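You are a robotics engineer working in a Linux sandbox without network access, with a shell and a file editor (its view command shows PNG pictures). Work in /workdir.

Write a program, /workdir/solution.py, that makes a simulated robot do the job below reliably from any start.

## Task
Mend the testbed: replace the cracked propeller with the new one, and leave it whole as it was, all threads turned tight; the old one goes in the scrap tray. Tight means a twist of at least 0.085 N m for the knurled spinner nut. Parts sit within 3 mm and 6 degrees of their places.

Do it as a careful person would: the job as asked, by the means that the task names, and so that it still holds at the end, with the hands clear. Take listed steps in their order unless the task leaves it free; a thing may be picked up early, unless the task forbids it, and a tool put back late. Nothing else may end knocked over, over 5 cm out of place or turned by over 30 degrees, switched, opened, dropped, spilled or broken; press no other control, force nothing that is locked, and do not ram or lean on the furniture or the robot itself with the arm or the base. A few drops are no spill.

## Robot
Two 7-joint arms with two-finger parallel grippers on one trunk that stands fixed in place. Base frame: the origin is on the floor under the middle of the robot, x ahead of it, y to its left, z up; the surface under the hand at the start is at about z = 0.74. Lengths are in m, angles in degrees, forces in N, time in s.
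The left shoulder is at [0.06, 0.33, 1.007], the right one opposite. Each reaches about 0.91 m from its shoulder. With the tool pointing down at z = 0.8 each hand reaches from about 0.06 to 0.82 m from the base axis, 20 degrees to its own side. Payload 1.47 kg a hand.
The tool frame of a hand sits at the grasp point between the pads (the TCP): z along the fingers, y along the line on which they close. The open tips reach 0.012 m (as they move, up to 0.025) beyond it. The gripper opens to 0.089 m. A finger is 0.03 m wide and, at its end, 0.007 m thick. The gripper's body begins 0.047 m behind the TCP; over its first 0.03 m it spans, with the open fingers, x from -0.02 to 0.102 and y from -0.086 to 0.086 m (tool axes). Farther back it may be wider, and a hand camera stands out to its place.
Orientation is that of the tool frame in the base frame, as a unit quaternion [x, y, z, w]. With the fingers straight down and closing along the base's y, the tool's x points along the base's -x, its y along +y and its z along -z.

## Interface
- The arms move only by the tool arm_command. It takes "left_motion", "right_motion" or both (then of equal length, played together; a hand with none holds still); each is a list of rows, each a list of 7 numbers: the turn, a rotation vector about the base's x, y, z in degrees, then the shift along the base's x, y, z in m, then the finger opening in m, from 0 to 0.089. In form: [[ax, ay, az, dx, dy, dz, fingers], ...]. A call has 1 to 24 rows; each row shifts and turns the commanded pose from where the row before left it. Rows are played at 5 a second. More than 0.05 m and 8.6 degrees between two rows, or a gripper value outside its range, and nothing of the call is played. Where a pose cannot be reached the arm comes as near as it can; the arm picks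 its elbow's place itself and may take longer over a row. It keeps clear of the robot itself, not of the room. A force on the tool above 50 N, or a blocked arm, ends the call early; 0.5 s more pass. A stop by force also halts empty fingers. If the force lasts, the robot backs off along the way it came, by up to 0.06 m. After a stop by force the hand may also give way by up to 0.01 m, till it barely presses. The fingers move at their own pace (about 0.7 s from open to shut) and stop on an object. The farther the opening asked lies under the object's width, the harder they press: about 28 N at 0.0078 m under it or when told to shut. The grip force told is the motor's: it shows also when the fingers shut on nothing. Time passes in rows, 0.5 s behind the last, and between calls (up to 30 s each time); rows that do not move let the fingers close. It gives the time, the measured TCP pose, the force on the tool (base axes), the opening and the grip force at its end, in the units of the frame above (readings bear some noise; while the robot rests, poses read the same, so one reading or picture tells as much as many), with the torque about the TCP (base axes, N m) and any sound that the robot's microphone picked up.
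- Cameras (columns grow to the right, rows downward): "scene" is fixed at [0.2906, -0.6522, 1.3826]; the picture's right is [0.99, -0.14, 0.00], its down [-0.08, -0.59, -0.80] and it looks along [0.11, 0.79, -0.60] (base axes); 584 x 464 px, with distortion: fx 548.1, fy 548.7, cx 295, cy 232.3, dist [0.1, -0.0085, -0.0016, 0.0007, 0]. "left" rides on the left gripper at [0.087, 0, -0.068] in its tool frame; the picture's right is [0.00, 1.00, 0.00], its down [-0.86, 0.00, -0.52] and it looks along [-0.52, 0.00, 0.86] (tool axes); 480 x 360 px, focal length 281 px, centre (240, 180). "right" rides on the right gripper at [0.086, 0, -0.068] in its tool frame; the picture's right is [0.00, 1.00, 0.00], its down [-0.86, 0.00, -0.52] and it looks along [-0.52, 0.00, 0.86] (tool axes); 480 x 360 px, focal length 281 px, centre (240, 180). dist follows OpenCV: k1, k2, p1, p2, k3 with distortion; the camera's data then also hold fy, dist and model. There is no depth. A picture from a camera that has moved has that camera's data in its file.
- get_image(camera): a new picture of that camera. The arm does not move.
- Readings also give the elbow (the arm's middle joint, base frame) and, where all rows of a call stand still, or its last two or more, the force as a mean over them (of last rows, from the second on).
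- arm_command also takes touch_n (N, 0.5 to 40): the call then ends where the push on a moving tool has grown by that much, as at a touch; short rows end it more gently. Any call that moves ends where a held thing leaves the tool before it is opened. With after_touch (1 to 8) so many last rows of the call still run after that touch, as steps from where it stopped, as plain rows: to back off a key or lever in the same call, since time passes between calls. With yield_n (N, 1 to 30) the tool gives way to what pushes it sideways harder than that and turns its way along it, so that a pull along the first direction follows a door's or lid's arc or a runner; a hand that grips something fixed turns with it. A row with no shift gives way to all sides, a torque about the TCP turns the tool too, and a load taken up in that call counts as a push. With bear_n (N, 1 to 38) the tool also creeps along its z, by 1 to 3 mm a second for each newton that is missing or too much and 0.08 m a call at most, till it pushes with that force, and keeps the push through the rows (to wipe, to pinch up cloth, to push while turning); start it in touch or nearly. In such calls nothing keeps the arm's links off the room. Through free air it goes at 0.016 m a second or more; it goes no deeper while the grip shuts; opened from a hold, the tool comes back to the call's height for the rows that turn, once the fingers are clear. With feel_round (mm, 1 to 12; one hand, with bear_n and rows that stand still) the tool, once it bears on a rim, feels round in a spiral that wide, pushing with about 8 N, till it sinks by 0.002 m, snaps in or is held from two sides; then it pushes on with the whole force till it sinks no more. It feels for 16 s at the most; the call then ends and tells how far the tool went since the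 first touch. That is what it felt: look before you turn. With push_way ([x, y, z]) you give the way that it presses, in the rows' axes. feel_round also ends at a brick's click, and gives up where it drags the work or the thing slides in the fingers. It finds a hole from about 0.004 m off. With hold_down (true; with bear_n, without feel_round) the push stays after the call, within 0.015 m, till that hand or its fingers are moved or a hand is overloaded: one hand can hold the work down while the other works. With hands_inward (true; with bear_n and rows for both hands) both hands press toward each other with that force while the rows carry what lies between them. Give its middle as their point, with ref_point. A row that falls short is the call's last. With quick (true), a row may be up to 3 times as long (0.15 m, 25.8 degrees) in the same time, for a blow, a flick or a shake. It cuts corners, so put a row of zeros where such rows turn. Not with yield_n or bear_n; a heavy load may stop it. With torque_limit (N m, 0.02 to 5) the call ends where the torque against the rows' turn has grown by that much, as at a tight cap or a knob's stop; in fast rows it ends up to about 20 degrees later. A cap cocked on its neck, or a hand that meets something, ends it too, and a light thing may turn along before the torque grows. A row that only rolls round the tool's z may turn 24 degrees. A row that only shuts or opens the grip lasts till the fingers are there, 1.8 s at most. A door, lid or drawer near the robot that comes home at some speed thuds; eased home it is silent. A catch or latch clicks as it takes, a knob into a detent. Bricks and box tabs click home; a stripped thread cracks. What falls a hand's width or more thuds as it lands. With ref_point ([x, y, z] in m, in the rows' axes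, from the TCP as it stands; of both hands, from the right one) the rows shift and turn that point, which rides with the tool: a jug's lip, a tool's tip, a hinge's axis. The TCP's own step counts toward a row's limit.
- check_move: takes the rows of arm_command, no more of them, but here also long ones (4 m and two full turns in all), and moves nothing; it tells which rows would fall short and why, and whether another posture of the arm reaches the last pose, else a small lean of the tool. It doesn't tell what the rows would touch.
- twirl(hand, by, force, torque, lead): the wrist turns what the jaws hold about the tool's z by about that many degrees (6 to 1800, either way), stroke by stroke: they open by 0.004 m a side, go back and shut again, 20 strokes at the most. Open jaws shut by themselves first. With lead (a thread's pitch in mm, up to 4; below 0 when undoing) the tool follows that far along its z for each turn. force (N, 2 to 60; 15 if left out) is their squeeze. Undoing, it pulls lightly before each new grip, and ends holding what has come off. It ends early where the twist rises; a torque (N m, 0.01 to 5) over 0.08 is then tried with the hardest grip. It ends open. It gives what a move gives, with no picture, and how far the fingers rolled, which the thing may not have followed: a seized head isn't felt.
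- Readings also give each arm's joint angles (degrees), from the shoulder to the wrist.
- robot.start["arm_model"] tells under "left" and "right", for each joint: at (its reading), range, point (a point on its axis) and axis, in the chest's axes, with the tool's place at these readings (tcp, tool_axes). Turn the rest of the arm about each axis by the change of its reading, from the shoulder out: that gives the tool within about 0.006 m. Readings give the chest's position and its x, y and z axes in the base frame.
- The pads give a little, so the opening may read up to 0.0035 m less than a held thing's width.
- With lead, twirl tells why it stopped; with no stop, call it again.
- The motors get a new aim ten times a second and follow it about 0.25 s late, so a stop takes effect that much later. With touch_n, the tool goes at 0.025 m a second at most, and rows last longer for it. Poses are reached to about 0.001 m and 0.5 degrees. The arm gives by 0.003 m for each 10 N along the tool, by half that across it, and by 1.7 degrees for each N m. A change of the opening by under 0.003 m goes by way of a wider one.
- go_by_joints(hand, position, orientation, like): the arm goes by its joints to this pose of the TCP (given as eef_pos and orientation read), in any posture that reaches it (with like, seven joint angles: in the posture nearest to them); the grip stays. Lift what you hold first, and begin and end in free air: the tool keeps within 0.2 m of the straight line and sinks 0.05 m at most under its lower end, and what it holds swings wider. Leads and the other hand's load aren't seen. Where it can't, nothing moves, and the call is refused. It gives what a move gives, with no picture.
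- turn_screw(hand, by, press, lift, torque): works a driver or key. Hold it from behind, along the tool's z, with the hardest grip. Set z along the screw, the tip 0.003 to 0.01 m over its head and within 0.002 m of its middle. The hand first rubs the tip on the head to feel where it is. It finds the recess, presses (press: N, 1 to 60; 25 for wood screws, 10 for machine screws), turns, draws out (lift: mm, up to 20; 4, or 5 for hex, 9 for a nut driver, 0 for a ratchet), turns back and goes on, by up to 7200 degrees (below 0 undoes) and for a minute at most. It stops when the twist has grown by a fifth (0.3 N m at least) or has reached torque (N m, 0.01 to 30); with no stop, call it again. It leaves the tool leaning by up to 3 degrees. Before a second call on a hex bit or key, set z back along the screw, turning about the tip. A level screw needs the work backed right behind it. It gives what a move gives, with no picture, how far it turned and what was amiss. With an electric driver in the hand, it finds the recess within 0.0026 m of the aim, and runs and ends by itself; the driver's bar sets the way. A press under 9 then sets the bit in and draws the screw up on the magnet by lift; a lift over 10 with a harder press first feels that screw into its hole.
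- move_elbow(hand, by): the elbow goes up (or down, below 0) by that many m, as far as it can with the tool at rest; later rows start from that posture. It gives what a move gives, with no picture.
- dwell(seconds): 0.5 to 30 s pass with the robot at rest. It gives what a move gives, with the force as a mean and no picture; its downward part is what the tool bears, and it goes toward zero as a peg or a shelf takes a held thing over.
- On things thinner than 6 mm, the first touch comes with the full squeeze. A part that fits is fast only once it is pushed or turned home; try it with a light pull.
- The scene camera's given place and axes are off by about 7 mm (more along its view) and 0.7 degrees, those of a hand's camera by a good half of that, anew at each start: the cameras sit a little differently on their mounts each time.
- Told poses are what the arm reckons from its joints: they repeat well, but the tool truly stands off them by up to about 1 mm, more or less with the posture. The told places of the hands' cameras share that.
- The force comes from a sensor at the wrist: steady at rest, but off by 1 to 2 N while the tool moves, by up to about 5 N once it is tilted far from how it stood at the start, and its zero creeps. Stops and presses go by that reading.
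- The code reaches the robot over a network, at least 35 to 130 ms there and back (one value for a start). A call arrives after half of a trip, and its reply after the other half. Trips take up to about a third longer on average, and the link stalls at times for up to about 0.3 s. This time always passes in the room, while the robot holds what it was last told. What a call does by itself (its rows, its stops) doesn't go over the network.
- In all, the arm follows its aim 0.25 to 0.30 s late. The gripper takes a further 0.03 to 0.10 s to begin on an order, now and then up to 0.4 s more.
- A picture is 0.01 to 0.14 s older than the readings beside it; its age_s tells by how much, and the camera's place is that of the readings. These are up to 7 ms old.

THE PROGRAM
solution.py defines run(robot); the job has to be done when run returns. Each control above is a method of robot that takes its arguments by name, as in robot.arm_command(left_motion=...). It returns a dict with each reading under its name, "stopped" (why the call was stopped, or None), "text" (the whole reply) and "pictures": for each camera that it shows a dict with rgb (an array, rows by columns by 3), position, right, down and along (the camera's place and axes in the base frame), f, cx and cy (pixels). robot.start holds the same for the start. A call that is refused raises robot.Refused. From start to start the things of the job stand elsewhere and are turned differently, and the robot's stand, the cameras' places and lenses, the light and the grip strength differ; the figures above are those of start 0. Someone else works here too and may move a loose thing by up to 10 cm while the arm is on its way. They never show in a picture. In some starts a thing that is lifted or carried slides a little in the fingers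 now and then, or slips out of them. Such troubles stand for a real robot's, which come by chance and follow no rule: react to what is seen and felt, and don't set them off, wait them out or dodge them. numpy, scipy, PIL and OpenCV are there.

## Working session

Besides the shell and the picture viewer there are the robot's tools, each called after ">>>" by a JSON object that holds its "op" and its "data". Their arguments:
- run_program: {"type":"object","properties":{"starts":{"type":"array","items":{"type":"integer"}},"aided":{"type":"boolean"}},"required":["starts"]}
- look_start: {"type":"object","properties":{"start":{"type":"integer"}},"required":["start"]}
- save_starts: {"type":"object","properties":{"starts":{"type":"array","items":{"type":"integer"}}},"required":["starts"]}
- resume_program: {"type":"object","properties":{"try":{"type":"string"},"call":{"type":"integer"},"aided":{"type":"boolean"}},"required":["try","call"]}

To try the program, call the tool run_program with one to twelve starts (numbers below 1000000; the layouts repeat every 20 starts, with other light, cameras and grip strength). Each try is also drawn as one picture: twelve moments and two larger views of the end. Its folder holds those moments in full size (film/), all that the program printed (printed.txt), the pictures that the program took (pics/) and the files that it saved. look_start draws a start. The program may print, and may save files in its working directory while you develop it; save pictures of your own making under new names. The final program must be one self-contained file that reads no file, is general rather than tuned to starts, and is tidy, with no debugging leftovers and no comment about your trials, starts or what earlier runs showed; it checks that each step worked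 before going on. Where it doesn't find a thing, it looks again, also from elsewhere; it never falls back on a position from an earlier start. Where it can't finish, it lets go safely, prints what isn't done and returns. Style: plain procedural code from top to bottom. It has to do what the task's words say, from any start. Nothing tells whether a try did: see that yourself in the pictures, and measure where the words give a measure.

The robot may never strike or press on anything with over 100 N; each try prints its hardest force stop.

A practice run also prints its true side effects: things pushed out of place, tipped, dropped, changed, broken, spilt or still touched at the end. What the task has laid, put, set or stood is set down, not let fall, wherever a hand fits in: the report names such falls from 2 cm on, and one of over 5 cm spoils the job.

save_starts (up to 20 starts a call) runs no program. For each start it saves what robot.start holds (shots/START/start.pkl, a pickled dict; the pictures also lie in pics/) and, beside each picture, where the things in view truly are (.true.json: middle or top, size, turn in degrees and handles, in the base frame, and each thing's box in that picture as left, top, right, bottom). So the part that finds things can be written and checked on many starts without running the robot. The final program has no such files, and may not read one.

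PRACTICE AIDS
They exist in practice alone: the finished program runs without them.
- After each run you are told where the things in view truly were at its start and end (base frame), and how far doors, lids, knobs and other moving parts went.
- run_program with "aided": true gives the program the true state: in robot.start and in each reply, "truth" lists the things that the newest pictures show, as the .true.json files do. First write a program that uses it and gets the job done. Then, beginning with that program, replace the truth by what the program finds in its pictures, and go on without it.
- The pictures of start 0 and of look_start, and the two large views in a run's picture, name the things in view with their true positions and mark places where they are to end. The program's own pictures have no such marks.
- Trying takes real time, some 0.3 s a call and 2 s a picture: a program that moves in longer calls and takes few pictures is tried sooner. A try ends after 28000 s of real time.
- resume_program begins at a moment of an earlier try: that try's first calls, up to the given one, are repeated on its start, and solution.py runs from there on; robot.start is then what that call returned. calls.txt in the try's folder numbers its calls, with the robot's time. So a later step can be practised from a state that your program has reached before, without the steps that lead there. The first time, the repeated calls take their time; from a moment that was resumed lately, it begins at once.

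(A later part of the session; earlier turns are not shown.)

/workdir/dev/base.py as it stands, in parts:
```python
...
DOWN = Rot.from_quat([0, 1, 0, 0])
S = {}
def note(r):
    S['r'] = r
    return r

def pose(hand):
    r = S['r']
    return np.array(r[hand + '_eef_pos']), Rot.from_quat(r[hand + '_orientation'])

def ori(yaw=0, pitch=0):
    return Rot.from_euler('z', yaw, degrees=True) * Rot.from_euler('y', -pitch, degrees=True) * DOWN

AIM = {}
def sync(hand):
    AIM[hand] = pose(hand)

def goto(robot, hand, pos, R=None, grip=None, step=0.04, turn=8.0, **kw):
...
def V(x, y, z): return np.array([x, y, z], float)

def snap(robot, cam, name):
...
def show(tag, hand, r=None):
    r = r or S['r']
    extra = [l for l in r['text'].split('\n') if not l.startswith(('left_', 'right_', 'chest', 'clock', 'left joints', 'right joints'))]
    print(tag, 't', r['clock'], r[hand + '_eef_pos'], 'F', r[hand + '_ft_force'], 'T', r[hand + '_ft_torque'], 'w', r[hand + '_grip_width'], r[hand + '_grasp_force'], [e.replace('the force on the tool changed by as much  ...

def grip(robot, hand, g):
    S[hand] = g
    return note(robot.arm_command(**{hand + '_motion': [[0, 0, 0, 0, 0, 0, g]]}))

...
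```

```bash
cd /workdir; python3 - <<'EOF'
import pickle,numpy as np,cv2
from scipy.spatial.transform import Rotation as Rot
np.set_printoptions(precision=4,suppress=True,linewidth=200)
for s in range(0,20,3):
    d=pickle.load(open(f'shots/{s}/start.pkl','rb'))
    for h in ['left','right']:
        p=d['pictures'][h]; R=Rot.from_quat(d[h+'_orientation']); t=np.array(d[h+'_eef_pos'])
        print(s,h,t,R.inv().apply(p['position']-t),R.inv().apply(p['right']),R.inv().apply(p['along']),p['f'],p['cx'],p['cy'],p.get('dist'))
a=cv2.imread('runs/003_start0/g89.png'); b=cv2.imread('runs/003_start0/g30.png'); c=cv2.imread('runs/003_start0/g0.png')
def z(i,x0,x1): 
    i=i[::-1,::-1][0:150,x0:x1]
    i=(255*(i/255.)**0.6).astype(np.uint8)
    return cv2.resize(i,None,fx=5,fy=5,interpolation=cv2.INTER_CUBIC)
cv2.imwrite('/tmp/a.png',np.hstack([z(a,50,150),z(b,160,320),z(c,190,290)]))
EOF
```

```text
0 left [0.3463 0.1827 1.1048] [ 0.0863  0.0003 -0.0675] [0.0013 1.     0.0029] [-0.5172 -0.0017  0.8559] 281.4 240.0 180.0 None
0 right [ 0.3751 -0.113   1.1209] [ 0.0866  0.0006 -0.0681] [0.0005 1.     0.0022] [-0.5168 -0.0017  0.8561] 281.4 240.0 180.0 None
3 left [0.3956 0.3166 1.0733] [ 0.0866 -0.0008 -0.0678] [ 0.0006  1.     -0.0017] [-0.518   0.0017  0.8554] 281.4 240.0 180.0 None
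3 right [ 0.4596 -0.054   1.107 ] [ 0.0858 -0.     -0.0677] [-0.0006  1.     -0.0004] [-0.5172 -0.      0.8559] 281.4 240.0 180.0 None
6 left [0.3697 0.2785 1.0765] [ 0.0869  0.0006 -0.0678] [-0.0013  1.     -0.0005] [-0.5188 -0.0002  0.8549] 281.4 240.0 180.0 None
6 right [ 0.3755 -0.1118  1.1311] [ 0.0874  0.0001 -0.068 ] [-0.0011  1.     -0.0006] [-0.5191 -0.0001  0.8548] 281.4 240.0 180.0 None
9 left [0.3638 0.1444 1.1282] [ 0.0872  0.0002 -0.0676] [-0.0008  1.     -0.0004] [-0.5151 -0.      0.8571] 281.4 240.0 180.0 None
9 right [ 0.3697 -0.1284  1.1523] [ 0.087  -0.0001 -0.068 ] [-0.0021  1.     -0.0007] [-0.5158 -0.0005  0.8567] 281.4 240.0 180.0 None
12 left [0.3665 0.1375 1.1399] [ 0.0864 -0.0006 -0.0676] [0.0007 1.     0.0014] [-0.5183 -0.0009  0.8552] 281.4 240.0 180.0 None
12 right [ 0.3742 -0.1145  1.1169] [ 0.086  -0.0004 -0.0677] [0.0006 1.     0.0011] [-0.519  -0.0006  0.8548] 281.4 240.0 180.0 None
15 left [0.3097 0.2397 1.1526] [ 0.0861 -0.0002 -0.0678] [-0.0014  1.     -0.0008] [-0.5166 -0.      0.8563] 281.4 240.0 180.0 None
15 right [ 0.3831 -0.0773  1.0694] [ 0.0858 -0.     -0.068 ] [-0.0019  1.     -0.0008] [-0.5168 -0.0003  0.8561] 281.4 240.0 180.0 None
18 left [0.3327 0.2059 1.1557] [ 0.0858  0.0002 -0.0676] [-0.0006  1.      0.0008] [-0.5185 -0.0011  0.8551] 281.4 240.0 180.0 None
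18 right [ 0.3712 -0.1234  1.1051] [ 0.086   0.0005 -0.0682] [-0.      1.      0.0009] [-0.5174 -0.0007  0.8557] 281.4 240.0 180.0 None
```

View /tmp/a.png

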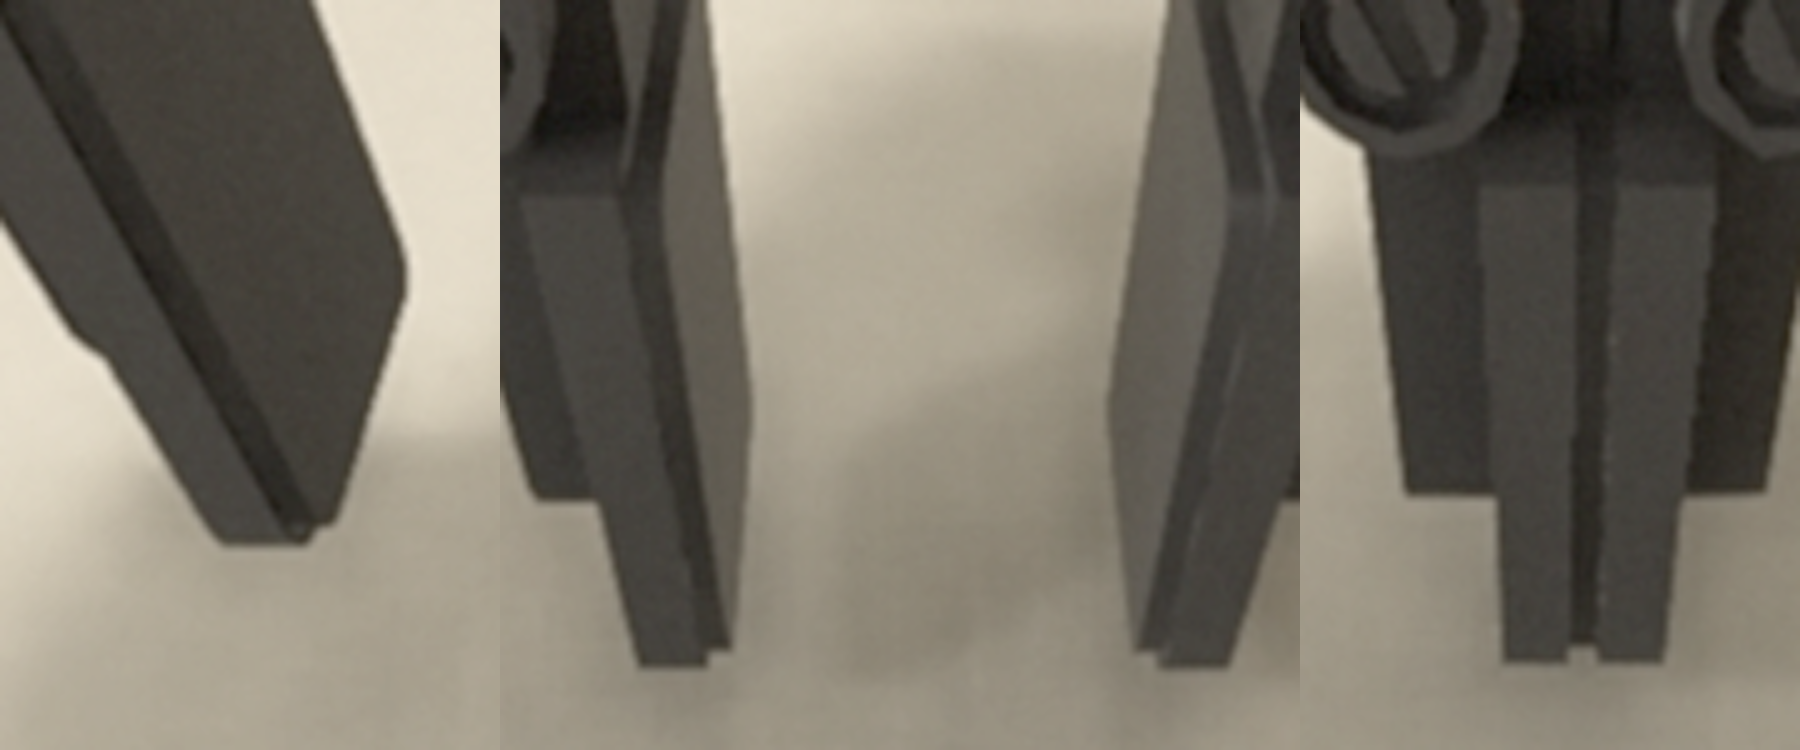

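```bash
cd /workdir; python3 - <<'EOF'
import pickle,numpy as np,cv2,glob
from scipy.spatial.transform import Rotation as Rot
np.set_printoptions(precision=4,suppress=True,linewidth=200)
for f in sorted(glob.glob('runs/002_start0/a[0356].pkl'))+sorted(glob.glob('runs/008_start0/[de][058].pkl')):
    p=pickle.load(open(f,'rb')); h='left' if '002' in f else 'right'
    R=Rot.from_quat(p[h+'_orientation']); t=np.array(p[h+'_eef_pos'])
    print(f[5:],R.inv().apply(p['position']-t),R.inv().apply(p['right']),R.inv().apply(p['along']))
ims=[]
for s in range(20):
    d=pickle.load(open(f'shots/{s}/start.pkl','rb'))
    i=d['pictures']['left']['rgb'][215:300,55:150,::-1]
    ims.append(cv2.resize(i,None,fx=2,fy=2))
cv2.imwrite('/tmp/a.png',np.vstack([np.hstack(ims[:10]),np.hstack(ims[10:])]))
EOF
```

```text
002_start0/a0.pkl [ 0.0869  0.0007 -0.067 ] [0.0041 1.     0.0022] [-0.5205  0.0003  0.8539]
002_start0/a3.pkl [ 0.0864  0.0005 -0.0682] [ 0.002   1.     -0.0006] [-0.5163  0.0015  0.8565]
002_start0/a5.pkl [ 0.0862  0.0003 -0.0673] [0.0011 1.     0.0012] [-0.5163 -0.0005  0.8564]
002_start0/a6.pkl [ 0.0866  0.0009 -0.0675] [0.0016 1.     0.0026] [-0.5176 -0.0014  0.8557]
008_start0/d5.pkl [ 0.0867 -0.0001 -0.0676] [0.0002 1.     0.0007] [-0.5198 -0.0004  0.8543]
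008_start0/d8.pkl [ 0.0874 -0.0001 -0.0691] [ 0.0016  1.     -0.0019] [-0.5191  0.0024  0.8548]
008_start0/e0.pkl [ 0.0867 -0.0001 -0.0678] [0.0002 1.0001 0.0015] [-0.5177 -0.0012  0.8555]
```

View /tmp/a.png

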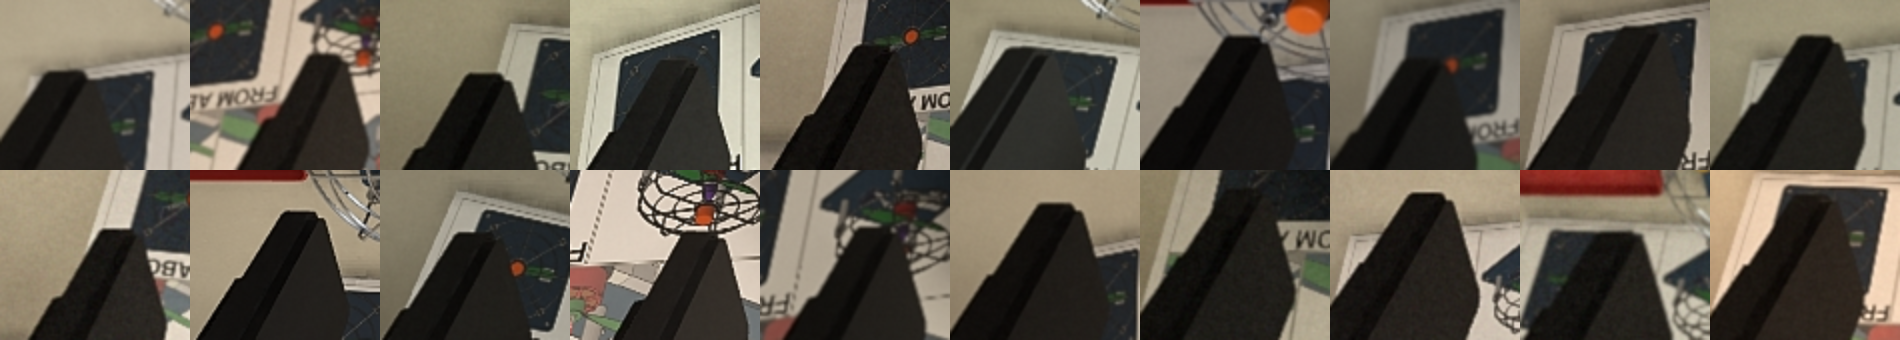

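```bash
cd /workdir; cat dev/base.py > solution.py; cat >> solution.py <<'EOF'

def run(robot):
    note(robot.start)
    h = 'left'
    goto(robot, 'right', [0.35, -0.3, 1.1])
    goto(robot, h, V(0.463, 0.1, 0.93), ori(0, 0))
    out = []
    for k in range(14):
        d = V(0, 0.0003, 0) if k < 7 else V(0, 0.0003, 0)
        if k >= 7:
            robot.arm_command(left_motion=[[0, 0, 0, 0.02, 0.01 * (k - 10), 0.02, 0.089]])
            robot.arm_command(left_motion=[[0, 0, 0, -0.02, -0.01 * (k - 10), -0.02, 0.089]])
        robot.arm_command(left_motion=[[0, 0, 0, *d, 0.089]])
        r = robot.get_image(camera=h)
        out.append((r['pictures'][h], r['left_eef_pos'], r['left_orientation']))
    pickle.dump(out, open('seq.pkl', 'wb'))
EOF
```

```text
(no output)
```

>>> {"op": "run_program", "data": {"starts": [0]}}

```text
start 0: the program crashed; ended at 5 s after 4 calls; force stops 0; side effects: none; picture: runs/014_start0/film.png
truly, at the start (base frame, m): new propeller middle [0.355, -0.116, 0.756], turned -57.0 degrees; thick washer middle [0.463, 0.1, 0.815], turned -90.0 degrees; wire guard middle [0.463, 0.1, 0.833], turned -90.0 degrees; knurled spinner nut middle [0.463, 0.1, 0.83], turned -90.0 degrees; cracked propeller middle [0.463, 0.1, 0.806], turned -90.0 degrees; scrap top [0.498, -0.13, 0.744], turned -90.0 degrees; propeller block middle [0.355, -0.116, 0.748], turned -57.0 degrees; scrap tray middle [0.498, -0.13, 0.751], turned -90.0 degrees; motor carton middle [0.388, -0.34, 0.75], turned -84.0 degrees
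truly, at the end (base frame, m): new propeller middle [0.355, -0.116, 0.756], turned -57.0 degrees; thick washer middle [0.463, 0.1, 0.815], turned -90.0 degrees; wire guard middle [0.463, 0.1, 0.833], turned -90.0 degrees; knurled spinner nut middle [0.463, 0.1, 0.83], turned -90.0 degrees; cracked propeller middle [0.463, 0.1, 0.806], turned -90.0 degrees; scrap top [0.498, -0.13, 0.744], turned -90.0 degrees; testbed leaflet middle [0.743, 0.063, 0.873], turned -79.0 degrees; scrap tray middle [0.498, -0.13, 0.751], turned -90.0 degrees; propeller block middle [0.355, -0.116, 0.748], turned -57.0 degrees; motor carton middle [0.388, -0.34, 0.75], turned -84.0 degrees; teal mailer left inner wall middle [0.399, -0.449, 0.741], turned to -0.0 degrees (shut 90.0, open 0.0); teal mailer left wall top middle [0.399, -0.482, 0.741], turned to -0.0 degrees (shut 90.0, open 0.0); teal mailer left outer wall middle [0.399, -0.516, 0.741], turned to -0.0 degrees (shut 90.0, open 0.0); teal mailer left front ear middle [0.321, -0.529, 0.741], turned to -0.0 degrees (shut 90.0, open 0.0); teal mailer left back ear middle [0.477, -0.529, 0.741], turned to 0.0 degrees (shut 90.0, open 0.0)
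truly, parts that move: teal mailer left inner wall turns from 90 (shut) to 0 (open) degrees: -0 at the start, -0 to -0 on the way, -0 at the end; teal mailer left wall top turns from 90 (shut) to 0 (open) degrees: -0 at the start, -0 to -0 on the way, -0 at the end; teal mailer left outer wall turns from 90 (shut) to 0 (open) degrees: -0 at the start, -0 to -0 on the way, -0 at the end; teal mailer left back ear turns from 90 (shut) to 0 (open) degrees: 0 at the start, 0 to 0 on the way, 0 at the end; teal mailer left front ear turns from 90 (shut) to 0 (open) degrees: -0 at the start, -0 to -0 on the way, -0 at the end
Traceback (most recent call last):
  File "solution.py", line 102, in run
    out.append((r['pictures'][h], r['left_eef_pos'], r['left_orientation']))
                                  ~^^^^^^^^^^^^^^^^
KeyError: 'left_eef_pos'
```

```bash
cd /workdir; python3 - <<'EOF'
import pickle,numpy as np,cv2,glob
from scipy.spatial.transform import Rotation as Rot
np.set_printoptions(precision=2,suppress=True,linewidth=200)
o=pickle.load(open(sorted(glob.glob('runs/*/seq.pkl'))[-1],'rb'))
g=lambda p: cv2.GaussianBlur(cv2.cvtColor(p['rgb'],cv2.COLOR_RGB2GRAY).astype(np.float32),(0,0),1)
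a=g(o[0][0])
for k,(p,t,q) in enumerate(o):
    b=g(p); W=np.eye(2,3,dtype=np.float32)
    _,W=cv2.findTransformECC(a[190:260,190:290],b[190:260,190:290],W,cv2.MOTION_TRANSLATION)
    print('cmd %.1f'%(0.3*k),'eef',(np.array(t)-o[0][1])*1000,'cam',(p['position']-o[0][0]['position'])*1000,(p['along']-o[0][0]['along'])*1000,'img mm',W[:,2]*0.155/281*1000)
EOF
```

```text
Traceback (most recent call last):
  File "<stdin>", line 4, in <module>
IndexError: list index out of range
```

```bash
cd /workdir; python3 - <<'EOF'
s=open('solution.py').read()
s=s.replace("        robot.arm_command(left_motion=[[0, 0, 0, *d, 0.089]])","        q = robot.arm_command(left_motion=[[0, 0, 0, *d, 0.089]])")
s=s.replace("r['left_eef_pos'], r['left_orientation']))","q['left_eef_pos'], q['left_orientation']))")
open('solution.py','w').write(s)
EOF
```

```text
(no output)
```

>>> {"op": "run_program", "data": {"starts": [0], "aided": true}}

```text
start 0: the program ran to its end; ended at 31 s after 44 calls; force stops 0; side effects: none; picture: runs/015_start0/film.png
truly, at the start (base frame, m): new propeller middle [0.355, -0.116, 0.756], turned -57.0 degrees; thick washer middle [0.463, 0.1, 0.815], turned -90.0 degrees; wire guard middle [0.463, 0.1, 0.833], turned -90.0 degrees; knurled spinner nut middle [0.463, 0.1, 0.83], turned -90.0 degrees; cracked propeller middle [0.463, 0.1, 0.806], turned -90.0 degrees; scrap top [0.498, -0.13, 0.744], turned -90.0 degrees; propeller block middle [0.355, -0.116, 0.748], turned -57.0 degrees; scrap tray middle [0.498, -0.13, 0.751], turned -90.0 degrees; motor carton middle [0.388, -0.34, 0.75], turned -84.0 degrees
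truly, at the end (base frame, m): new propeller middle [0.355, -0.116, 0.756], turned -57.0 degrees; thick washer middle [0.463, 0.1, 0.815], turned -90.0 degrees; wire guard middle [0.463, 0.1, 0.833], turned -90.0 degrees; knurled spinner nut middle [0.463, 0.1, 0.83], turned -90.0 degrees; cracked propeller middle [0.463, 0.1, 0.806], turned -90.0 degrees; scrap top [0.498, -0.13, 0.744], turned -90.0 degrees; testbed leaflet middle [0.743, 0.063, 0.873], turned -79.0 degrees; scrap tray middle [0.498, -0.13, 0.751], turned -90.0 degrees; propeller block middle [0.355, -0.116, 0.748], turned -57.0 degrees; motor carton middle [0.388, -0.34, 0.75], turned -84.0 degrees; teal mailer left inner wall middle [0.399, -0.449, 0.741], turned to -0.0 degrees (shut 90.0, open 0.0); teal mailer left wall top middle [0.399, -0.482, 0.741], turned to -0.0 degrees (shut 90.0, open 0.0); teal mailer left outer wall middle [0.399, -0.516, 0.741], turned to -0.0 degrees (shut 90.0, open 0.0); teal mailer left front ear middle [0.321, -0.529, 0.741], turned to -0.0 degrees (shut 90.0, open 0.0); teal mailer left back ear middle [0.477, -0.529, 0.741], turned to 0.0 degrees (shut 90.0, open 0.0)
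truly, parts that move: teal mailer left inner wall turns from 90 (shut) to 0 (open) degrees: -0 at the start, -0 to -0 on the way, -0 at the end; teal mailer left wall top turns from 90 (shut) to 0 (open) degrees: -0 at the start, -0 to -0 on the way, -0 at the end; teal mailer left outer wall turns from 90 (shut) to 0 (open) degrees: -0 at the start, -0 to -0 on the way, -0 at the end; teal mailer left back ear turns from 90 (shut) to 0 (open) degrees: 0 at the start, 0 to 0 on the way, 0 at the end; teal mailer left front ear turns from 90 (shut) to 0 (open) degrees: -0 at the start, -0 to -0 on the way, -0 at the end
```

```bash
cd /workdir; python3 - <<'EOF'
import pickle,numpy as np,cv2,glob
from scipy.spatial.transform import Rotation as Rot
np.set_printoptions(precision=2,suppress=True,linewidth=200)
o=pickle.load(open(sorted(glob.glob('runs/*/seq.pkl'))[-1],'rb'))
g=lambda p: cv2.GaussianBlur(cv2.cvtColor(p['rgb'],cv2.COLOR_RGB2GRAY).astype(np.float32),(0,0),1)
a=g(o[0][0])
for k,(p,t,q) in enumerate(o):
    b=g(p); W=np.eye(2,3,dtype=np.float32)
    _,W=cv2.findTransformECC(a[190:260,190:290],b[190:260,190:290],W,cv2.MOTION_TRANSLATION)
    print('cmd %.1f'%(0.3*k),'eef',(np.array(t)-o[0][1])*1000,'cam',(p['position']-o[0][0]['position'])*1000,(p['along']-o[0][0]['along'])*1000,'img mm',W[:,2]*0.155/281*1000)
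EOF
```

```text
cmd 0.0 eef [0. 0. 0.] cam [0. 0. 0.] [0. 0. 0.] img mm [-0. -0.]
cmd 0.3 eef [0.1 1.1 0.3] cam [0.1 1.1 0. ] [-0.1  0.1 -0.1] img mm [-0.93 -0.1 ]
cmd 0.6 eef [0.1 1.  0.3] cam [0.1 1.  0. ] [-0.1  0.1 -0.1] img mm [-0.83 -0.1 ]
cmd 0.9 eef [0.1 1.  0.3] cam [0.1 1.  0. ] [-0.1  0.1 -0.1] img mm [-0.83 -0.1 ]
cmd 1.2 eef [0.2 1.7 0. ] cam [0.5 1.9 0. ] [0.2 0.  0.1] img mm [-1.74 -0.21]
cmd 1.5 eef [0.3 2.  0. ] cam [0.5 1.9 0. ] [0.1 0.  0.1] img mm [-1.72 -0.18]
cmd 1.8 eef [0.3 2.  0. ] cam [0.4 1.9 0. ] [0.1 0.  0.1] img mm [-1.71 -0.16]
cmd 2.1 eef [-0.2  3.1  0.1] cam [-0.1  3.1 -0.3] [0.  0.2 0. ] img mm [-2.82  0.22]
cmd 2.4 eef [0.1 2.4 0.6] cam [0.1 2.3 0.3] [0.  0.4 0. ] img mm [-2.15 -0.25]
cmd 2.7 eef [-0.1  2.7 -0.1] cam [ 0.   2.7 -0.3] [0.1 0.1 0.1] img mm [-2.36  0.19]
cmd 3.0 eef [0.4 3.  0.6] cam [0.4 2.8 0.5] [0.2 0.1 0.1] img mm [-2.58 -0.44]
cmd 3.3 eef [0.  4.1 0.3] cam [-0.1  3.9  0.1] [0.3 0.1 0.2] img mm [-3.58  0.02]
cmd 3.6 eef [0.3 4.  0.2] cam [0.3 3.8 0.2] [0.3 0.  0.2] img mm [-3.4  -0.24]
cmd 3.9 eef [-0.2  4.3  0.4] cam [-0.2  4.4  0.2] [0.3 0.1 0.2] img mm [-4.    0.09]
```

```bash
cd /workdir; cat > dev/aided.py <<'EOF'

LOG = []
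class Rec:
    def __init__(self, robot): self.robot = robot; self.start = robot.start; self.Refused = robot.Refused
    def __getattr__(self, name):
        def call(**kw):
            r = getattr(self.robot, name)(**kw)
            LOG.append((name, kw, {k: v for k, v in r.items() if k != 'pictures'}, S.get('tag')))
            S['truth'] = {**S.get('truth', {}), **{t['name']: t for t in r.get('truth', [])}}
            return r
        return call

def T(name):
    t = S['truth'][name]
    return np.array(t['centre']), t['yaw']

def shot(robot, h, name):
    S['tag'] = name
    p = snap(robot, h, name)
    p['truth'] = S['truth']
    pickle.dump(p, open(name + '.pkl', 'wb'))

def at(p, z): return V(p[0], p[1], z)

def check(h, name, tag):
    p, R = pose(h)
    t = S['truth'][name]
    rel = R.inv().apply(np.array(t['centre']) - p) * 1000
    yaw = (R * DOWN.inv()).as_euler('zyx', degrees=True)[0]
    print(tag, S['r']['clock'], np.round(rel, 1), 'yaw', round((t['yaw'] - yaw + 90) % 180 - 90, 1), 'tilt', t['tilt'], 'w', S['r'][h + '_grip_width'], S['r'][h + '_grasp_force'])

def lower(robot, h, p, z0, z1, R=None):
    goto(robot, h, at(p, z0), R)
    goto(robot, h, at(p, z1), touch_n=3, step=0.0015)

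def feel(robot, h):
    note(robot.arm_command(**{h + '_motion': [[0, 0, 0, 0, 0, 0, S[h]]] * 2}, bear_n=5, feel_round=4))
    show('  feel', h)
    sync(h)

def pick(robot, h, name, tag, z, opening, yaw=0, squeeze=0.0):
    for k in range(3):
        p, a = T(name)
        R = ori(a if yaw is None else yaw, 0)
        goto(robot, h, at(p, max(z + 0.06, 0.87)), R, opening)
        shot(robot, h, tag + '_above')
        q, a = T(name)
        if np.linalg.norm(q - p) > 0.003:
            print('MOVED', name, p, q)
            continue
        goto(robot, h, at(p, z + 0.03))
        shot(robot, h, tag + '_near')
        q, a = T(name)
        if np.linalg.norm(q - p) > 0.003:
            print('MOVED late', name, p, q)
            goto(robot, h, at(p, 0.9))
            continue
        break
    goto(robot, h, at(p, z))
    shot(robot, h, tag + '_open')
    grip(robot, h, squeeze)
    shot(robot, h, tag + '_held')
    check(h, name, tag + ' held')
    return p

def job(robot):
    note(robot.start)
    S['truth'] = {t['name']: t for t in robot.start['truth']}
    c = at(T('wire guard')[0], 0)
    L, Rt = 'left', 'right'
    goto(robot, Rt, V(0.36, -0.2, 1.08), ori(0, 0))
    shot(robot, Rt, 'r_survey')
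    goto(robot, Rt, V(0.33, -0.36, 1.05), ori(0, 0))
    goto(robot, L, c + V(-0.03, 0.2, 1.0), ori(0, 0))
    shot(robot, L, 'l_survey')
    goto(robot, L, c + V(-0.08, 0.2, 0.85))
    shot(robot, L, 'l_fing89')
    grip(robot, L, 0.03)
    shot(robot, L, 'l_fing30')
    goto(robot, L, c + V(-0.03, 0.2, 0.96))
    pick(robot, L, 'wire guard', 'guard', 0.881, 0.05)
    goto(robot, L, c + V(0, 0, 0.90), step=0.005)
    goto(robot, L, c + V(0, 0, 0.95))
    shot(robot, L, 'guard_up'); check(L, 'wire guard', 'up')
    lower(robot, L, c + V(-0.04, 0.205, 0), 0.95, 0.949)
    lower(robot, L, c + V(-0.04, 0.205, 0), 0.84, 0.82)
    check(L, 'wire guard', 'down')
    grip(robot, L, 0.05)
    goto(robot, L, c + V(-0.04, 0.205, 0.92))
    pick(robot, L, 'knurled spinner nut', 'nut', 0.8465, 0.035, 0, 0.009)
    for k in range(6):
        r = note(robot.twirl(hand=L, by=-1800, force=20, lead=-0.8))
        show('tw', L)
        if r['stopped'] and 'come off' in r['stopped']: break
    sync(L)
    goto(robot, L, c + V(0, 0, 0.875), step=0.005)
    goto(robot, L, c + V(0, 0, 0.875), ori(0, 0))
    shot(robot, L, 'nut_up'); check(L, 'knurled spinner nut', 'up')
    n = c + V(-0.135, 0.04, 0)
    goto(robot, L, at(n, 0.875))
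    lower(robot, L, n, 0.778, 0.755)
    check(L, 'knurled spinner nut', 'down')
    grip(robot, L, 0.03)
    goto(robot, L, at(n, 0.875))
    pick(robot, L, 'thick washer', 'washer', 0.8378, 0.03, 0, 0.009)
    goto(robot, L, c + V(0, 0, 0.868), step=0.005)
    shot(robot, L, 'washer_up'); check(L, 'thick washer', 'up')
    n = c + V(-0.052, 0, 0)
    goto(robot, L, at(n, 0.868))
    lower(robot, L, n, 0.786, 0.765)
    check(L, 'thick washer', 'down')
    grip(robot, L, 0.03)
    goto(robot, L, at(n, 0.90))
    goto(robot, L, V(0.33, 0.38, 1.05))

    p, a = T('scrap tray')
    goto(robot, Rt, at(p, 0.97), ori(-90, 0))
    shot(robot, Rt, 'r_tray')
    goto(robot, Rt, at(p, 0.97), grip=0.03)
    pick(robot, Rt, 'cracked propeller', 'old', 0.8285, 0.032, -90, 0.004)
    goto(robot, Rt, c + V(0, 0, 0.87), step=0.005)
    shot(robot, Rt, 'old_up'); check(Rt, 'cracked propeller', 'up')
    for k in range(3):
        p, a = T('scrap tray')
        a = (a + 180) % 180 - 180
        goto(robot, Rt, at(p, 0.87), ori(a, 0))
        shot(robot, Rt, 'old_over')
        if np.linalg.norm(T('scrap tray')[0] - p) < 0.004: break
        print('MOVED tray')
    lower(robot, Rt, p, 0.78, 0.76)
    check(Rt, 'cracked propeller', 'down')
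    grip(robot, Rt, 0.03)
    goto(robot, Rt, at(p, 0.9))
    shot(robot, Rt, 'old_laid')
    p = pick(robot, Rt, 'new propeller', 'new', 0.7785, 0.035, None, 0.004)
    goto(robot, Rt, at(p, 0.79), step=0.004)
    goto(robot, Rt, at(p, 0.87))
    shot(robot, Rt, 'new_up'); check(Rt, 'new propeller', 'up')
    goto(robot, Rt, c + V(0, 0, 0.87), ori(-90, 0))
    goto(robot, Rt, c + V(0, 0, 0.858))
    shot(robot, Rt, 'new_over'); check(Rt, 'new propeller', 'over')
    p, a = T('new propeller')
    goto(robot, Rt, at(AIM[Rt][0] + c - p, 0.858), ori(-180 - a, 0))
    lower(robot, Rt, AIM[Rt][0], 0.857, 0.82)
    if pose(Rt)[0][2] > 0.832: feel(robot, Rt)
    check(Rt, 'new propeller', 'seated')
    grip(robot, Rt, 0.03)
    goto(robot, Rt, c + V(0, 0, 0.87))
    shot(robot, Rt, 'new_on')
    goto(robot, Rt, V(0.33, -0.36, 1.05), ori(0, 0))

    p = pick(robot, L, 'thick washer', 'washer2', 0.7772, 0.03, 0, 0.009)
    goto(robot, L, at(p, 0.865))
    goto(robot, L, c + V(0, 0, 0.86))
    shot(robot, L, 'washer_over'); check(L, 'thick washer', 'over')
    lower(robot, L, AIM[L][0] + c - T('thick washer')[0], 0.858, 0.83)
    if pose(L)[0][2] > 0.841: feel(robot, L)
    grip(robot, L, 0.03)
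    goto(robot, L, c + V(0, 0, 0.87))
    shot(robot, L, 'washer_on')
    p = pick(robot, L, 'knurled spinner nut', 'nut2', 0.7675, 0.03, 0, 0.009)
    goto(robot, L, at(p, 0.865))
    goto(robot, L, c + V(0, 0, 0.86))
    shot(robot, L, 'nut_over'); check(L, 'knurled spinner nut', 'over')
    lower(robot, L, AIM[L][0] + c - T('knurled spinner nut')[0], 0.858, 0.84)
    show('nut touch', L)
    feel(robot, L)
    for k in range(5):
        r = note(robot.twirl(hand=L, by=1800, force=20, lead=0.8, torque=0.15))
        show('tw', L)
        if r['stopped']: break
    sync(L)
    goto(robot, L, c + V(0, 0, 0.88), grip=0.03)
    goto(robot, L, c + V(0, 0, 0.88), ori(0, 0))
    shot(robot, L, 'nut_on')
    goto(robot, L, c + V(0, 0, 0.92))
    p = pick(robot, L, 'wire guard', 'guard2', 0.829, 0.05)
    goto(robot, L, at(p, 0.95))
    goto(robot, L, c + V(0, 0, 0.95))
    goto(robot, L, c + V(0, 0, 0.90))
    shot(robot, L, 'guard_over'); check(L, 'wire guard', 'over')
    p, a = T('wire guard')
    lower(robot, L, AIM[L][0] + c - p, 0.898, 0.872, ori(-90 - a, 0))
    if pose(L)[0][2] > 0.884: feel(robot, L)
    grip(robot, L, 0.05)
    goto(robot, L, c + V(0, 0, 0.94))
    shot(robot, L, 'guard_on')
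    goto(robot, L, V(0.33, 0.38, 1.05), ori(0, 0))

def run(robot):
    robot = Rec(robot)
    try:
        job(robot)
    except RuntimeError as e:
        print('FAILED', S.get('tag'), str(e)[:200])
        for k in range(3):
            robot.dwell(seconds=1)
        shot(robot, 'left', 'fail_l'); shot(robot, 'right', 'fail_r')
    pickle.dump(LOG, open('log.pkl', 'wb'))
    print('.' * 1800)
EOF
cat dev/base.py dev/aided.py > solution.py
```

```text
(no output)
```

>>> {"op": "run_program", "data": {"starts": [1,3], "aided": true}}

```text
start 1: the program ran to its end; ended at 218 s after 48 calls; force stops 0; side effects: ts nut is still touched; picture: runs/016_start1/film.png
truly, at the start (base frame, m): new propeller middle [0.262, 0.008, 0.756], turned -65.0 degrees; thick washer middle [0.413, 0.15, 0.815], turned -90.0 degrees; wire guard middle [0.413, 0.15, 0.833], turned -90.0 degrees; knurled spinner nut middle [0.413, 0.15, 0.83], turned -90.0 degrees; cracked propeller middle [0.413, 0.15, 0.806], turned -90.0 degrees; scrap top [0.452, -0.017, 0.744], turned 163.0 degrees; scrap tray middle [0.452, -0.017, 0.751], turned 163.0 degrees; testbed leaflet middle [0.699, 0.056, 0.873], turned -82.0 degrees; propeller block middle [0.262, 0.008, 0.748], turned -65.0 degrees
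truly, at the end (base frame, m): new propeller middle [0.262, 0.008, 0.756], turned -65.0 degrees; wire guard middle [0.374, 0.355, 0.781], turned -90.0 degrees; knurled spinner nut middle [0.277, 0.19, 0.806], turned 112.0 degrees; scrap top [0.452, -0.017, 0.744], turned 163.0 degrees; scrap tray middle [0.452, -0.017, 0.751], turned 163.0 degrees; motor carton middle [0.338, -0.29, 0.75], turned -84.0 degrees; teal mailer left inner wall middle [0.349, -0.399, 0.741], turned to -0.0 degrees (shut 90.0, open 0.0); teal mailer left wall top middle [0.349, -0.432, 0.741], turned to -0.0 degrees (shut 90.0, open 0.0); teal mailer left outer wall middle [0.349, -0.466, 0.741], turned to -0.0 degrees (shut 90.0, open 0.0); teal mailer left front ear middle [0.271, -0.479, 0.741], turned to -0.0 degrees (shut 90.0, open 0.0); teal mailer left back ear middle [0.426, -0.479, 0.741], turned to 0.0 degrees (shut 90.0, open 0.0); teal mailer left lid wing middle [0.506, -0.486, 0.741], turned to 0.0 degrees (shut 90.0, open 0.0); teal mailer middle [0.349, -0.58, 0.741], turned -90.0 degrees; teal mailer front wall middle [0.269, -0.58, 0.741], turned to 0.0 degrees (shut 90.0, open 0.0); teal mailer back wall middle [0.428, -0.58, 0.741], turned to -0.0 degrees (shut 90.0, open 0.0); teal mailer lid middle [0.506, -0.58, 0.741], turned to -0.0 degrees (shut 90.0, open 0.0)
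truly, parts that move: teal mailer left inner wall turns from 90 (shut) to 0 (open) degrees: -0 at the start, -0 to -0 on the way, -0 at the end; teal mailer left wall top turns from 90 (shut) to 0 (open) degrees: -0 at the start, -0 to -0 on the way, -0 at the end; teal mailer left outer wall turns from 90 (shut) to 0 (open) degrees: -0 at the start, -0 to -0 on the way, -0 at the end; teal mailer left back ear turns from 90 (shut) to 0 (open) degrees: 0 at the start, 0 to 0 on the way, 0 at the end; teal mailer left front ear turns from 90 (shut) to 0 (open) degrees: -0 at the start, -0 to -0 on the way, -0 at the end; teal mailer left lid wing turns from 90 (shut) to 0 (open) degrees: 0 at the start, 0 to 0 on the way, 0 at the end; teal mailer front wall turns from 90 (shut) to 0 (open) degrees: 0 at the start, 0 to 0 on the way, 0 at the end; teal mailer back wall turns from 90 (shut) to 0 (open) degrees: -0 at the start, -0 to -0 on the way, -0 at the end
82] F [-0.2, 0.1, -0.2] T [-0.02, -0.03, 0.0] w 0.0279 0.0 ['fingers rolled: -1079.0', 'strokes: 7']
tw t 176.9 [0.4129, 0.1506, 0.8498] F [-0.2, 0.1, -0.1] T [-0.02, -0.02, -0.01] w 0.0261 0.1 ['fingers rolled: -900.0', 'strokes: 6']
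tw t 206.8 [0.4129, 0.1505, 0.8552] F [-0.3, 0.3, -0.2] T [-0.05, -0.05, -0.02] w 0.0168 20.1 ['fingers rolled: -370.0', 'strokes: 3', 'stopped: it has come off its thread and is still held']
up 210.5 [-0.6 -0.  15. ] yaw -68.3 tilt 0 w 0.0168 19.5
FAILED nut_up short clock: 213.2
left_eef_pos: [0.2769, 0.1909, 0.8209]
left_orientation: [-0.002, 1.0, 0.001, 0.0]
left_ft_force: [-0.2, 0.2, -0.3]
left_ft_torque: [-0.03, -0.03, -0.01]
left_grip_width: 0.0168
lef
........................................................................................................................................................................................................................................................................................................................................................................................................................................................................................................................................................................................................................................................................................................................................................................................................................................................................................................................................................................................................................................................................................................................................................................................................................................................................................................................................................................................................................................................................................................................................................................................................................................................................................................................................................................................................................................................................

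start 3: the program ran to its end; ended at 216 s after 48 calls; force stops 0; side effects: ts nut is still touched; picture: runs/016_start3/film.png
truly, at the start (base frame, m): new propeller middle [0.327, -0.001, 0.756], turned -102.0 degrees; thick washer middle [0.413, 0.2, 0.815], turned -90.0 degrees; wire guard middle [0.413, 0.2, 0.833], turned -90.0 degrees; knurled spinner nut middle [0.413, 0.2, 0.83], turned -90.0 degrees; cracked propeller middle [0.413, 0.2, 0.806], turned -90.0 degrees; scrap top [0.448, -0.03, 0.744], turned -90.0 degrees; scrap tray middle [0.448, -0.03, 0.751], turned -90.0 degrees; propeller block middle [0.327, -0.001, 0.748], turned -102.0 degrees; testbed leaflet middle [0.696, 0.223, 0.873], turned -70.0 degrees; motor carton middle [0.338, -0.24, 0.75], turned -84.0 degrees
truly, at the end (base frame, m): new propeller middle [0.327, -0.001, 0.756], turned -102.0 degrees; wire guard middle [0.373, 0.405, 0.781], turned -90.0 degrees; knurled spinner nut middle [0.278, 0.24, 0.816], turned 112.0 degrees; scrap top [0.448, -0.03, 0.744], turned -90.0 degrees; teal mailer left inner wall middle [0.349, -0.349, 0.741], turned to -0.0 degrees (shut 90.0, open 0.0); teal mailer left wall top middle [0.349, -0.382, 0.741], turned to -0.0 degrees (shut 90.0, open 0.0); teal mailer left outer wall middle [0.349, -0.416, 0.741], turned to -0.0 degrees (shut 90.0, open 0.0); teal mailer left front ear middle [0.271, -0.429, 0.741], turned to -0.0 degrees (shut 90.0, open 0.0); motor carton middle [0.338, -0.24, 0.75], turned -84.0 degrees; scrap tray middle [0.448, -0.03, 0.751], turned -90.0 degrees; teal mailer left back ear middle [0.427, -0.429, 0.741], turned to 0.0 degrees (shut 90.0, open 0.0); teal mailer middle [0.349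, -0.53, 0.741], turned -90.0 degrees; teal mailer front wall middle [0.27, -0.53, 0.741], turned to 0.0 degrees (shut 90.0, open 0.0); teal mailer left lid wing middle [0.506, -0.436, 0.741], turned to 0.0 degrees (shut 90.0, open 0.0); teal mailer back wall middle [0.428, -0.53, 0.741], turned to -0.0 degrees (shut 90.0, open 0.0); teal mailer lid middle [0.506, -0.53, 0.741], turned to -0.0 degrees (shut 90.0, open 0.0)
truly, parts that move: teal mailer left inner wall turns from 90 (shut) to 0 (open) degrees: -0 at the start, -0 to -0 on the way, -0 at the end; teal mailer left wall top turns from 90 (shut) to 0 (open) degrees: -0 at the start, -0 to -0 on the way, -0 at the end; teal mailer left outer wall turns from 90 (shut) to 0 (open) degrees: -0 at the start, -0 to -0 on the way, -0 at the end; teal mailer left back ear turns from 90 (shut) to 0 (open) degrees: 0 at the start, 0 to 0 on the way, 0 at the end; teal mailer left front ear turns from 90 (shut) to 0 (open) degrees: -0 at the start, -0 to -0 on the way, -0 at the end; teal mailer left lid wing turns from 90 (shut) to 0 (open) degrees: 0 at the start, 0 to 0 on the way, 0 at the end; teal mailer front wall turns from 90 (shut) to 0 (open) degrees: 0 at the start, 0 to 0 on the way, 0 at the end; teal mailer back wall turns from 90 (shut) to 0 (open) degrees: -0 at the start, -0 to -0 on the way, -0 at the end
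997, 0.8487] F [0.2, -0.3, -0.1] T [0.05, 0.02, 0.0] w 0.0281 0.0 ['fingers rolled: -1080.0', 'strokes: 7']
tw t 175.8 [0.413, 0.1997, 0.8504] F [0.1, -0.2, -0.3] T [0.05, 0.02, -0.01] w 0.0261 0.1 ['fingers rolled: -900.0', 'strokes: 6']
tw t 205.7 [0.4126, 0.1995, 0.8554] F [0.2, 0.0, 0.0] T [0.02, 0.03, -0.01] w 0.0168 28.2 ['fingers rolled: -370.0', 'strokes: 3', 'stopped: it has come off its thread and is still held']
up 208.8 [ 0.3  0.8 14.6] yaw -68.2 tilt 0 w 0.0168 27.8
FAILED nut_up short clock: 211.3
left_eef_pos: [0.2777, 0.2398, 0.8306]
left_orientation: [0.0, 1.0, 0.002, 0.0]
left_ft_force: [0.1, -0.2, 0.1]
left_ft_torque: [0.04, 0.02, 0.0]
left_grip_width: 0.0168
left_grasp_
.....................................................................................................................................................................................................................................................................................................................................................................................................................................................................................................................................................................................................................................................................................................................................................................................................................................................................................................................................................................................................................................................................................................................................................................................................................................................................................................................................................................................................................................................................................................................................................................................................................................................................................................................................................................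...................................................................................................
```

```bash
cd /workdir; for d in runs/01[67]*; do echo $d; grep -v '^\.\.\.' $d/printed.txt | cut -c1-190; done
```

```text
runs/016_start1
guard held 15.8 [-0.3 -0.7 48.1] yaw 89.9 tilt 0 w 0.024 19.5
up 18.5 [-0.3 -0.5 48. ] yaw 89.9 tilt 0 w 0.024 20.1
down 25.4 [-0.7 -0.7 48.1] yaw 89.9 tilt 0 w 0.024 20.3
nut held 33.1 [-0.2 -0.3 16.5] yaw 89.9 tilt 0 w 0.018 17.7
tw t 106.2 [0.4131, 0.1503, 0.8482] F [-0.2, 0.1, -0.2] T [-0.02, -0.03, 0.0] w 0.0279 0.0 ['fingers rolled: -1079.0', 'strokes: 7']
tw t 176.9 [0.4129, 0.1506, 0.8498] F [-0.2, 0.1, -0.1] T [-0.02, -0.02, -0.01] w 0.0261 0.1 ['fingers rolled: -900.0', 'strokes: 6']
tw t 206.8 [0.4129, 0.1505, 0.8552] F [-0.3, 0.3, -0.2] T [-0.05, -0.05, -0.02] w 0.0168 20.1 ['fingers rolled: -370.0', 'strokes: 3', 'stopped: it has come off its thread and is still held'
up 210.5 [-0.6 -0.  15. ] yaw -68.3 tilt 0 w 0.0168 19.5
FAILED nut_up short clock: 213.2
left_eef_pos: [0.2769, 0.1909, 0.8209]
left_orientation: [-0.002, 1.0, 0.001, 0.0]
left_ft_force: [-0.2, 0.2, -0.3]
left_ft_torque: [-0.03, -0.03, -0.01]
left_grip_width: 0.0168
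lef
runs/016_start3
guard held 14.0 [-0.2  0.8 48.3] yaw -90.0 tilt 0 w 0.0241 27.7
up 16.6 [ 0.1  0.9 47.7] yaw -90.0 tilt 0 w 0.0241 28.0
down 24.9 [ 0.4  0.4 48.2] yaw -90.0 tilt 0 w 0.0241 28.3
nut held 32.3 [ 0.   0.5 16.9] yaw -89.9 tilt 0 w 0.0182 24.9
tw t 105.0 [0.4129, 0.1997, 0.8487] F [0.2, -0.3, -0.1] T [0.05, 0.02, 0.0] w 0.0281 0.0 ['fingers rolled: -1080.0', 'strokes: 7']
tw t 175.8 [0.413, 0.1997, 0.8504] F [0.1, -0.2, -0.3] T [0.05, 0.02, -0.01] w 0.0261 0.1 ['fingers rolled: -900.0', 'strokes: 6']
tw t 205.7 [0.4126, 0.1995, 0.8554] F [0.2, 0.0, 0.0] T [0.02, 0.03, -0.01] w 0.0168 28.2 ['fingers rolled: -370.0', 'strokes: 3', 'stopped: it has come off its thread and is still held']
up 208.8 [ 0.3  0.8 14.6] yaw -68.2 tilt 0 w 0.0168 27.8
FAILED nut_up short clock: 211.3
left_eef_pos: [0.2777, 0.2398, 0.8306]
left_orientation: [0.0, 1.0, 0.002, 0.0]
left_ft_force: [0.1, -0.2, 0.1]
left_ft_torque: [0.04, 0.02, 0.0]
left_grip_width: 0.0168
left_grasp_
```

```bash
cd /workdir; python3 - <<'EOF'
import pickle
L=pickle.load(open('runs/016_start1/log.pkl','rb'))
for n,kw,r,tag in L[-7:-5]:
    print(n,r['stopped']); print([l for l in r['text'].split('\n') if not l.startswith(('right','chest'))])
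EOF
cat dev/base.py > solution.py; cat >> solution.py <<'EOF'

def run(robot):
    note(robot.start)
    f = open('reach.txt', 'w')
    first = True
    for h, yaws, ys in (('left', (0, 60, -60), (0.05, 0.15, 0.25, 0.42)), ('right', (-90, -55, -125, 0, -180), (-0.25, -0.1, 0.0, 0.1, 0.2))):
        p, R = pose(h)
        for yaw in yaws:
            for y in ys:
                line = ''
                for x in (0.18, 0.22, 0.25, 0.28, 0.31, 0.35, 0.6):
                    a = V(x, y, 0.9)
                    rows = [[0, 0, yaw, *(a - p), 0.03], [0, 0, 0, 0, 0, -0.135, 0.03]]
                    r = robot.check_move(**{h + '_motion': rows})
                    if first: print(r, file=f); first = False
                    t = r['text']
                    line += ' ok' if 'short' not in t or 'no row' in t.lower() else ' XX'
                    if x == 0.18 and y in (0.15, -0.1) and yaw in (0, -90): print(t, file=f)
                print(h, yaw, y, line, file=f)
    f.close()
EOF
```

```text
arm_command None
['clock: 212.1', 'left_eef_pos: [0.2781, 0.1892, 0.8751]', 'left_orientation: [-0.002, 1.0, 0.0, 0.001]', 'left_ft_force: [-0.2, 0.0, -0.3]', 'left_ft_torque: [-0.01, -0.01, 0.0]', 'left_grip_width: 0.0168', 'left_grasp_force: 20.3', 'left_joint angles: [-24.5, -62.2, 56.0, 161.0, 49.9, 73.6, 172.1]', 'left_elbow: [-0.1448, 0.1891, 1.1701]', "left joints allow a turn about the tool's z of: [360.0, -10.0]"]
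arm_command None
['clock: 213.2', 'left_eef_pos: [0.2769, 0.1909, 0.8209]', 'left_orientation: [-0.002, 1.0, 0.001, 0.0]', 'left_ft_force: [-0.2, 0.2, -0.3]', 'left_ft_torque: [-0.03, -0.03, -0.01]', 'left_grip_width: 0.0168', 'left_grasp_force: 20.1', 'left_joint angles: [-25.8, -56.3, 67.1, 164.9, 59.1, 63.2, 170.2]', 'left_elbow: [-0.1279, 0.185, 1.1872]', "left hand out of reach, approached as far as the arm can: row 2 (row 2: the arm would meet the robot's body; short by 0.011 m and 0.0 degrees)", "left joints allow a turn about the tool's z of: [360.0, 0.0]"]
```

>>> {"op": "run_program", "data": {"starts": [3], "aided": true}}

```text
start 3: the program ran to its end; ended at 22 s after 259 calls; force stops 0; side effects: none; picture: runs/017_start3/film.png
truly, at the start (base frame, m): new propeller middle [0.327, -0.001, 0.756], turned -102.0 degrees; thick washer middle [0.413, 0.2, 0.815], turned -90.0 degrees; wire guard middle [0.413, 0.2, 0.833], turned -90.0 degrees; knurled spinner nut middle [0.413, 0.2, 0.83], turned -90.0 degrees; cracked propeller middle [0.413, 0.2, 0.806], turned -90.0 degrees; scrap top [0.448, -0.03, 0.744], turned -90.0 degrees; scrap tray middle [0.448, -0.03, 0.751], turned -90.0 degrees; propeller block middle [0.327, -0.001, 0.748], turned -102.0 degrees; testbed leaflet middle [0.696, 0.223, 0.873], turned -70.0 degrees; motor carton middle [0.338, -0.24, 0.75], turned -84.0 degrees
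truly, at the end (base frame, m): new propeller middle [0.327, -0.001, 0.756], turned -102.0 degrees; thick washer middle [0.413, 0.2, 0.815], turned -90.0 degrees; wire guard middle [0.413, 0.2, 0.833], turned -90.0 degrees; knurled spinner nut middle [0.413, 0.2, 0.83], turned -90.0 degrees; cracked propeller middle [0.413, 0.2, 0.806], turned -90.0 degrees; scrap top [0.448, -0.03, 0.744], turned -90.0 degrees; scrap tray middle [0.448, -0.03, 0.751], turned -90.0 degrees; propeller block middle [0.327, -0.001, 0.748], turned -102.0 degrees; testbed leaflet middle [0.696, 0.223, 0.873], turned -70.0 degrees; motor carton middle [0.338, -0.24, 0.75], turned -84.0 degrees
```

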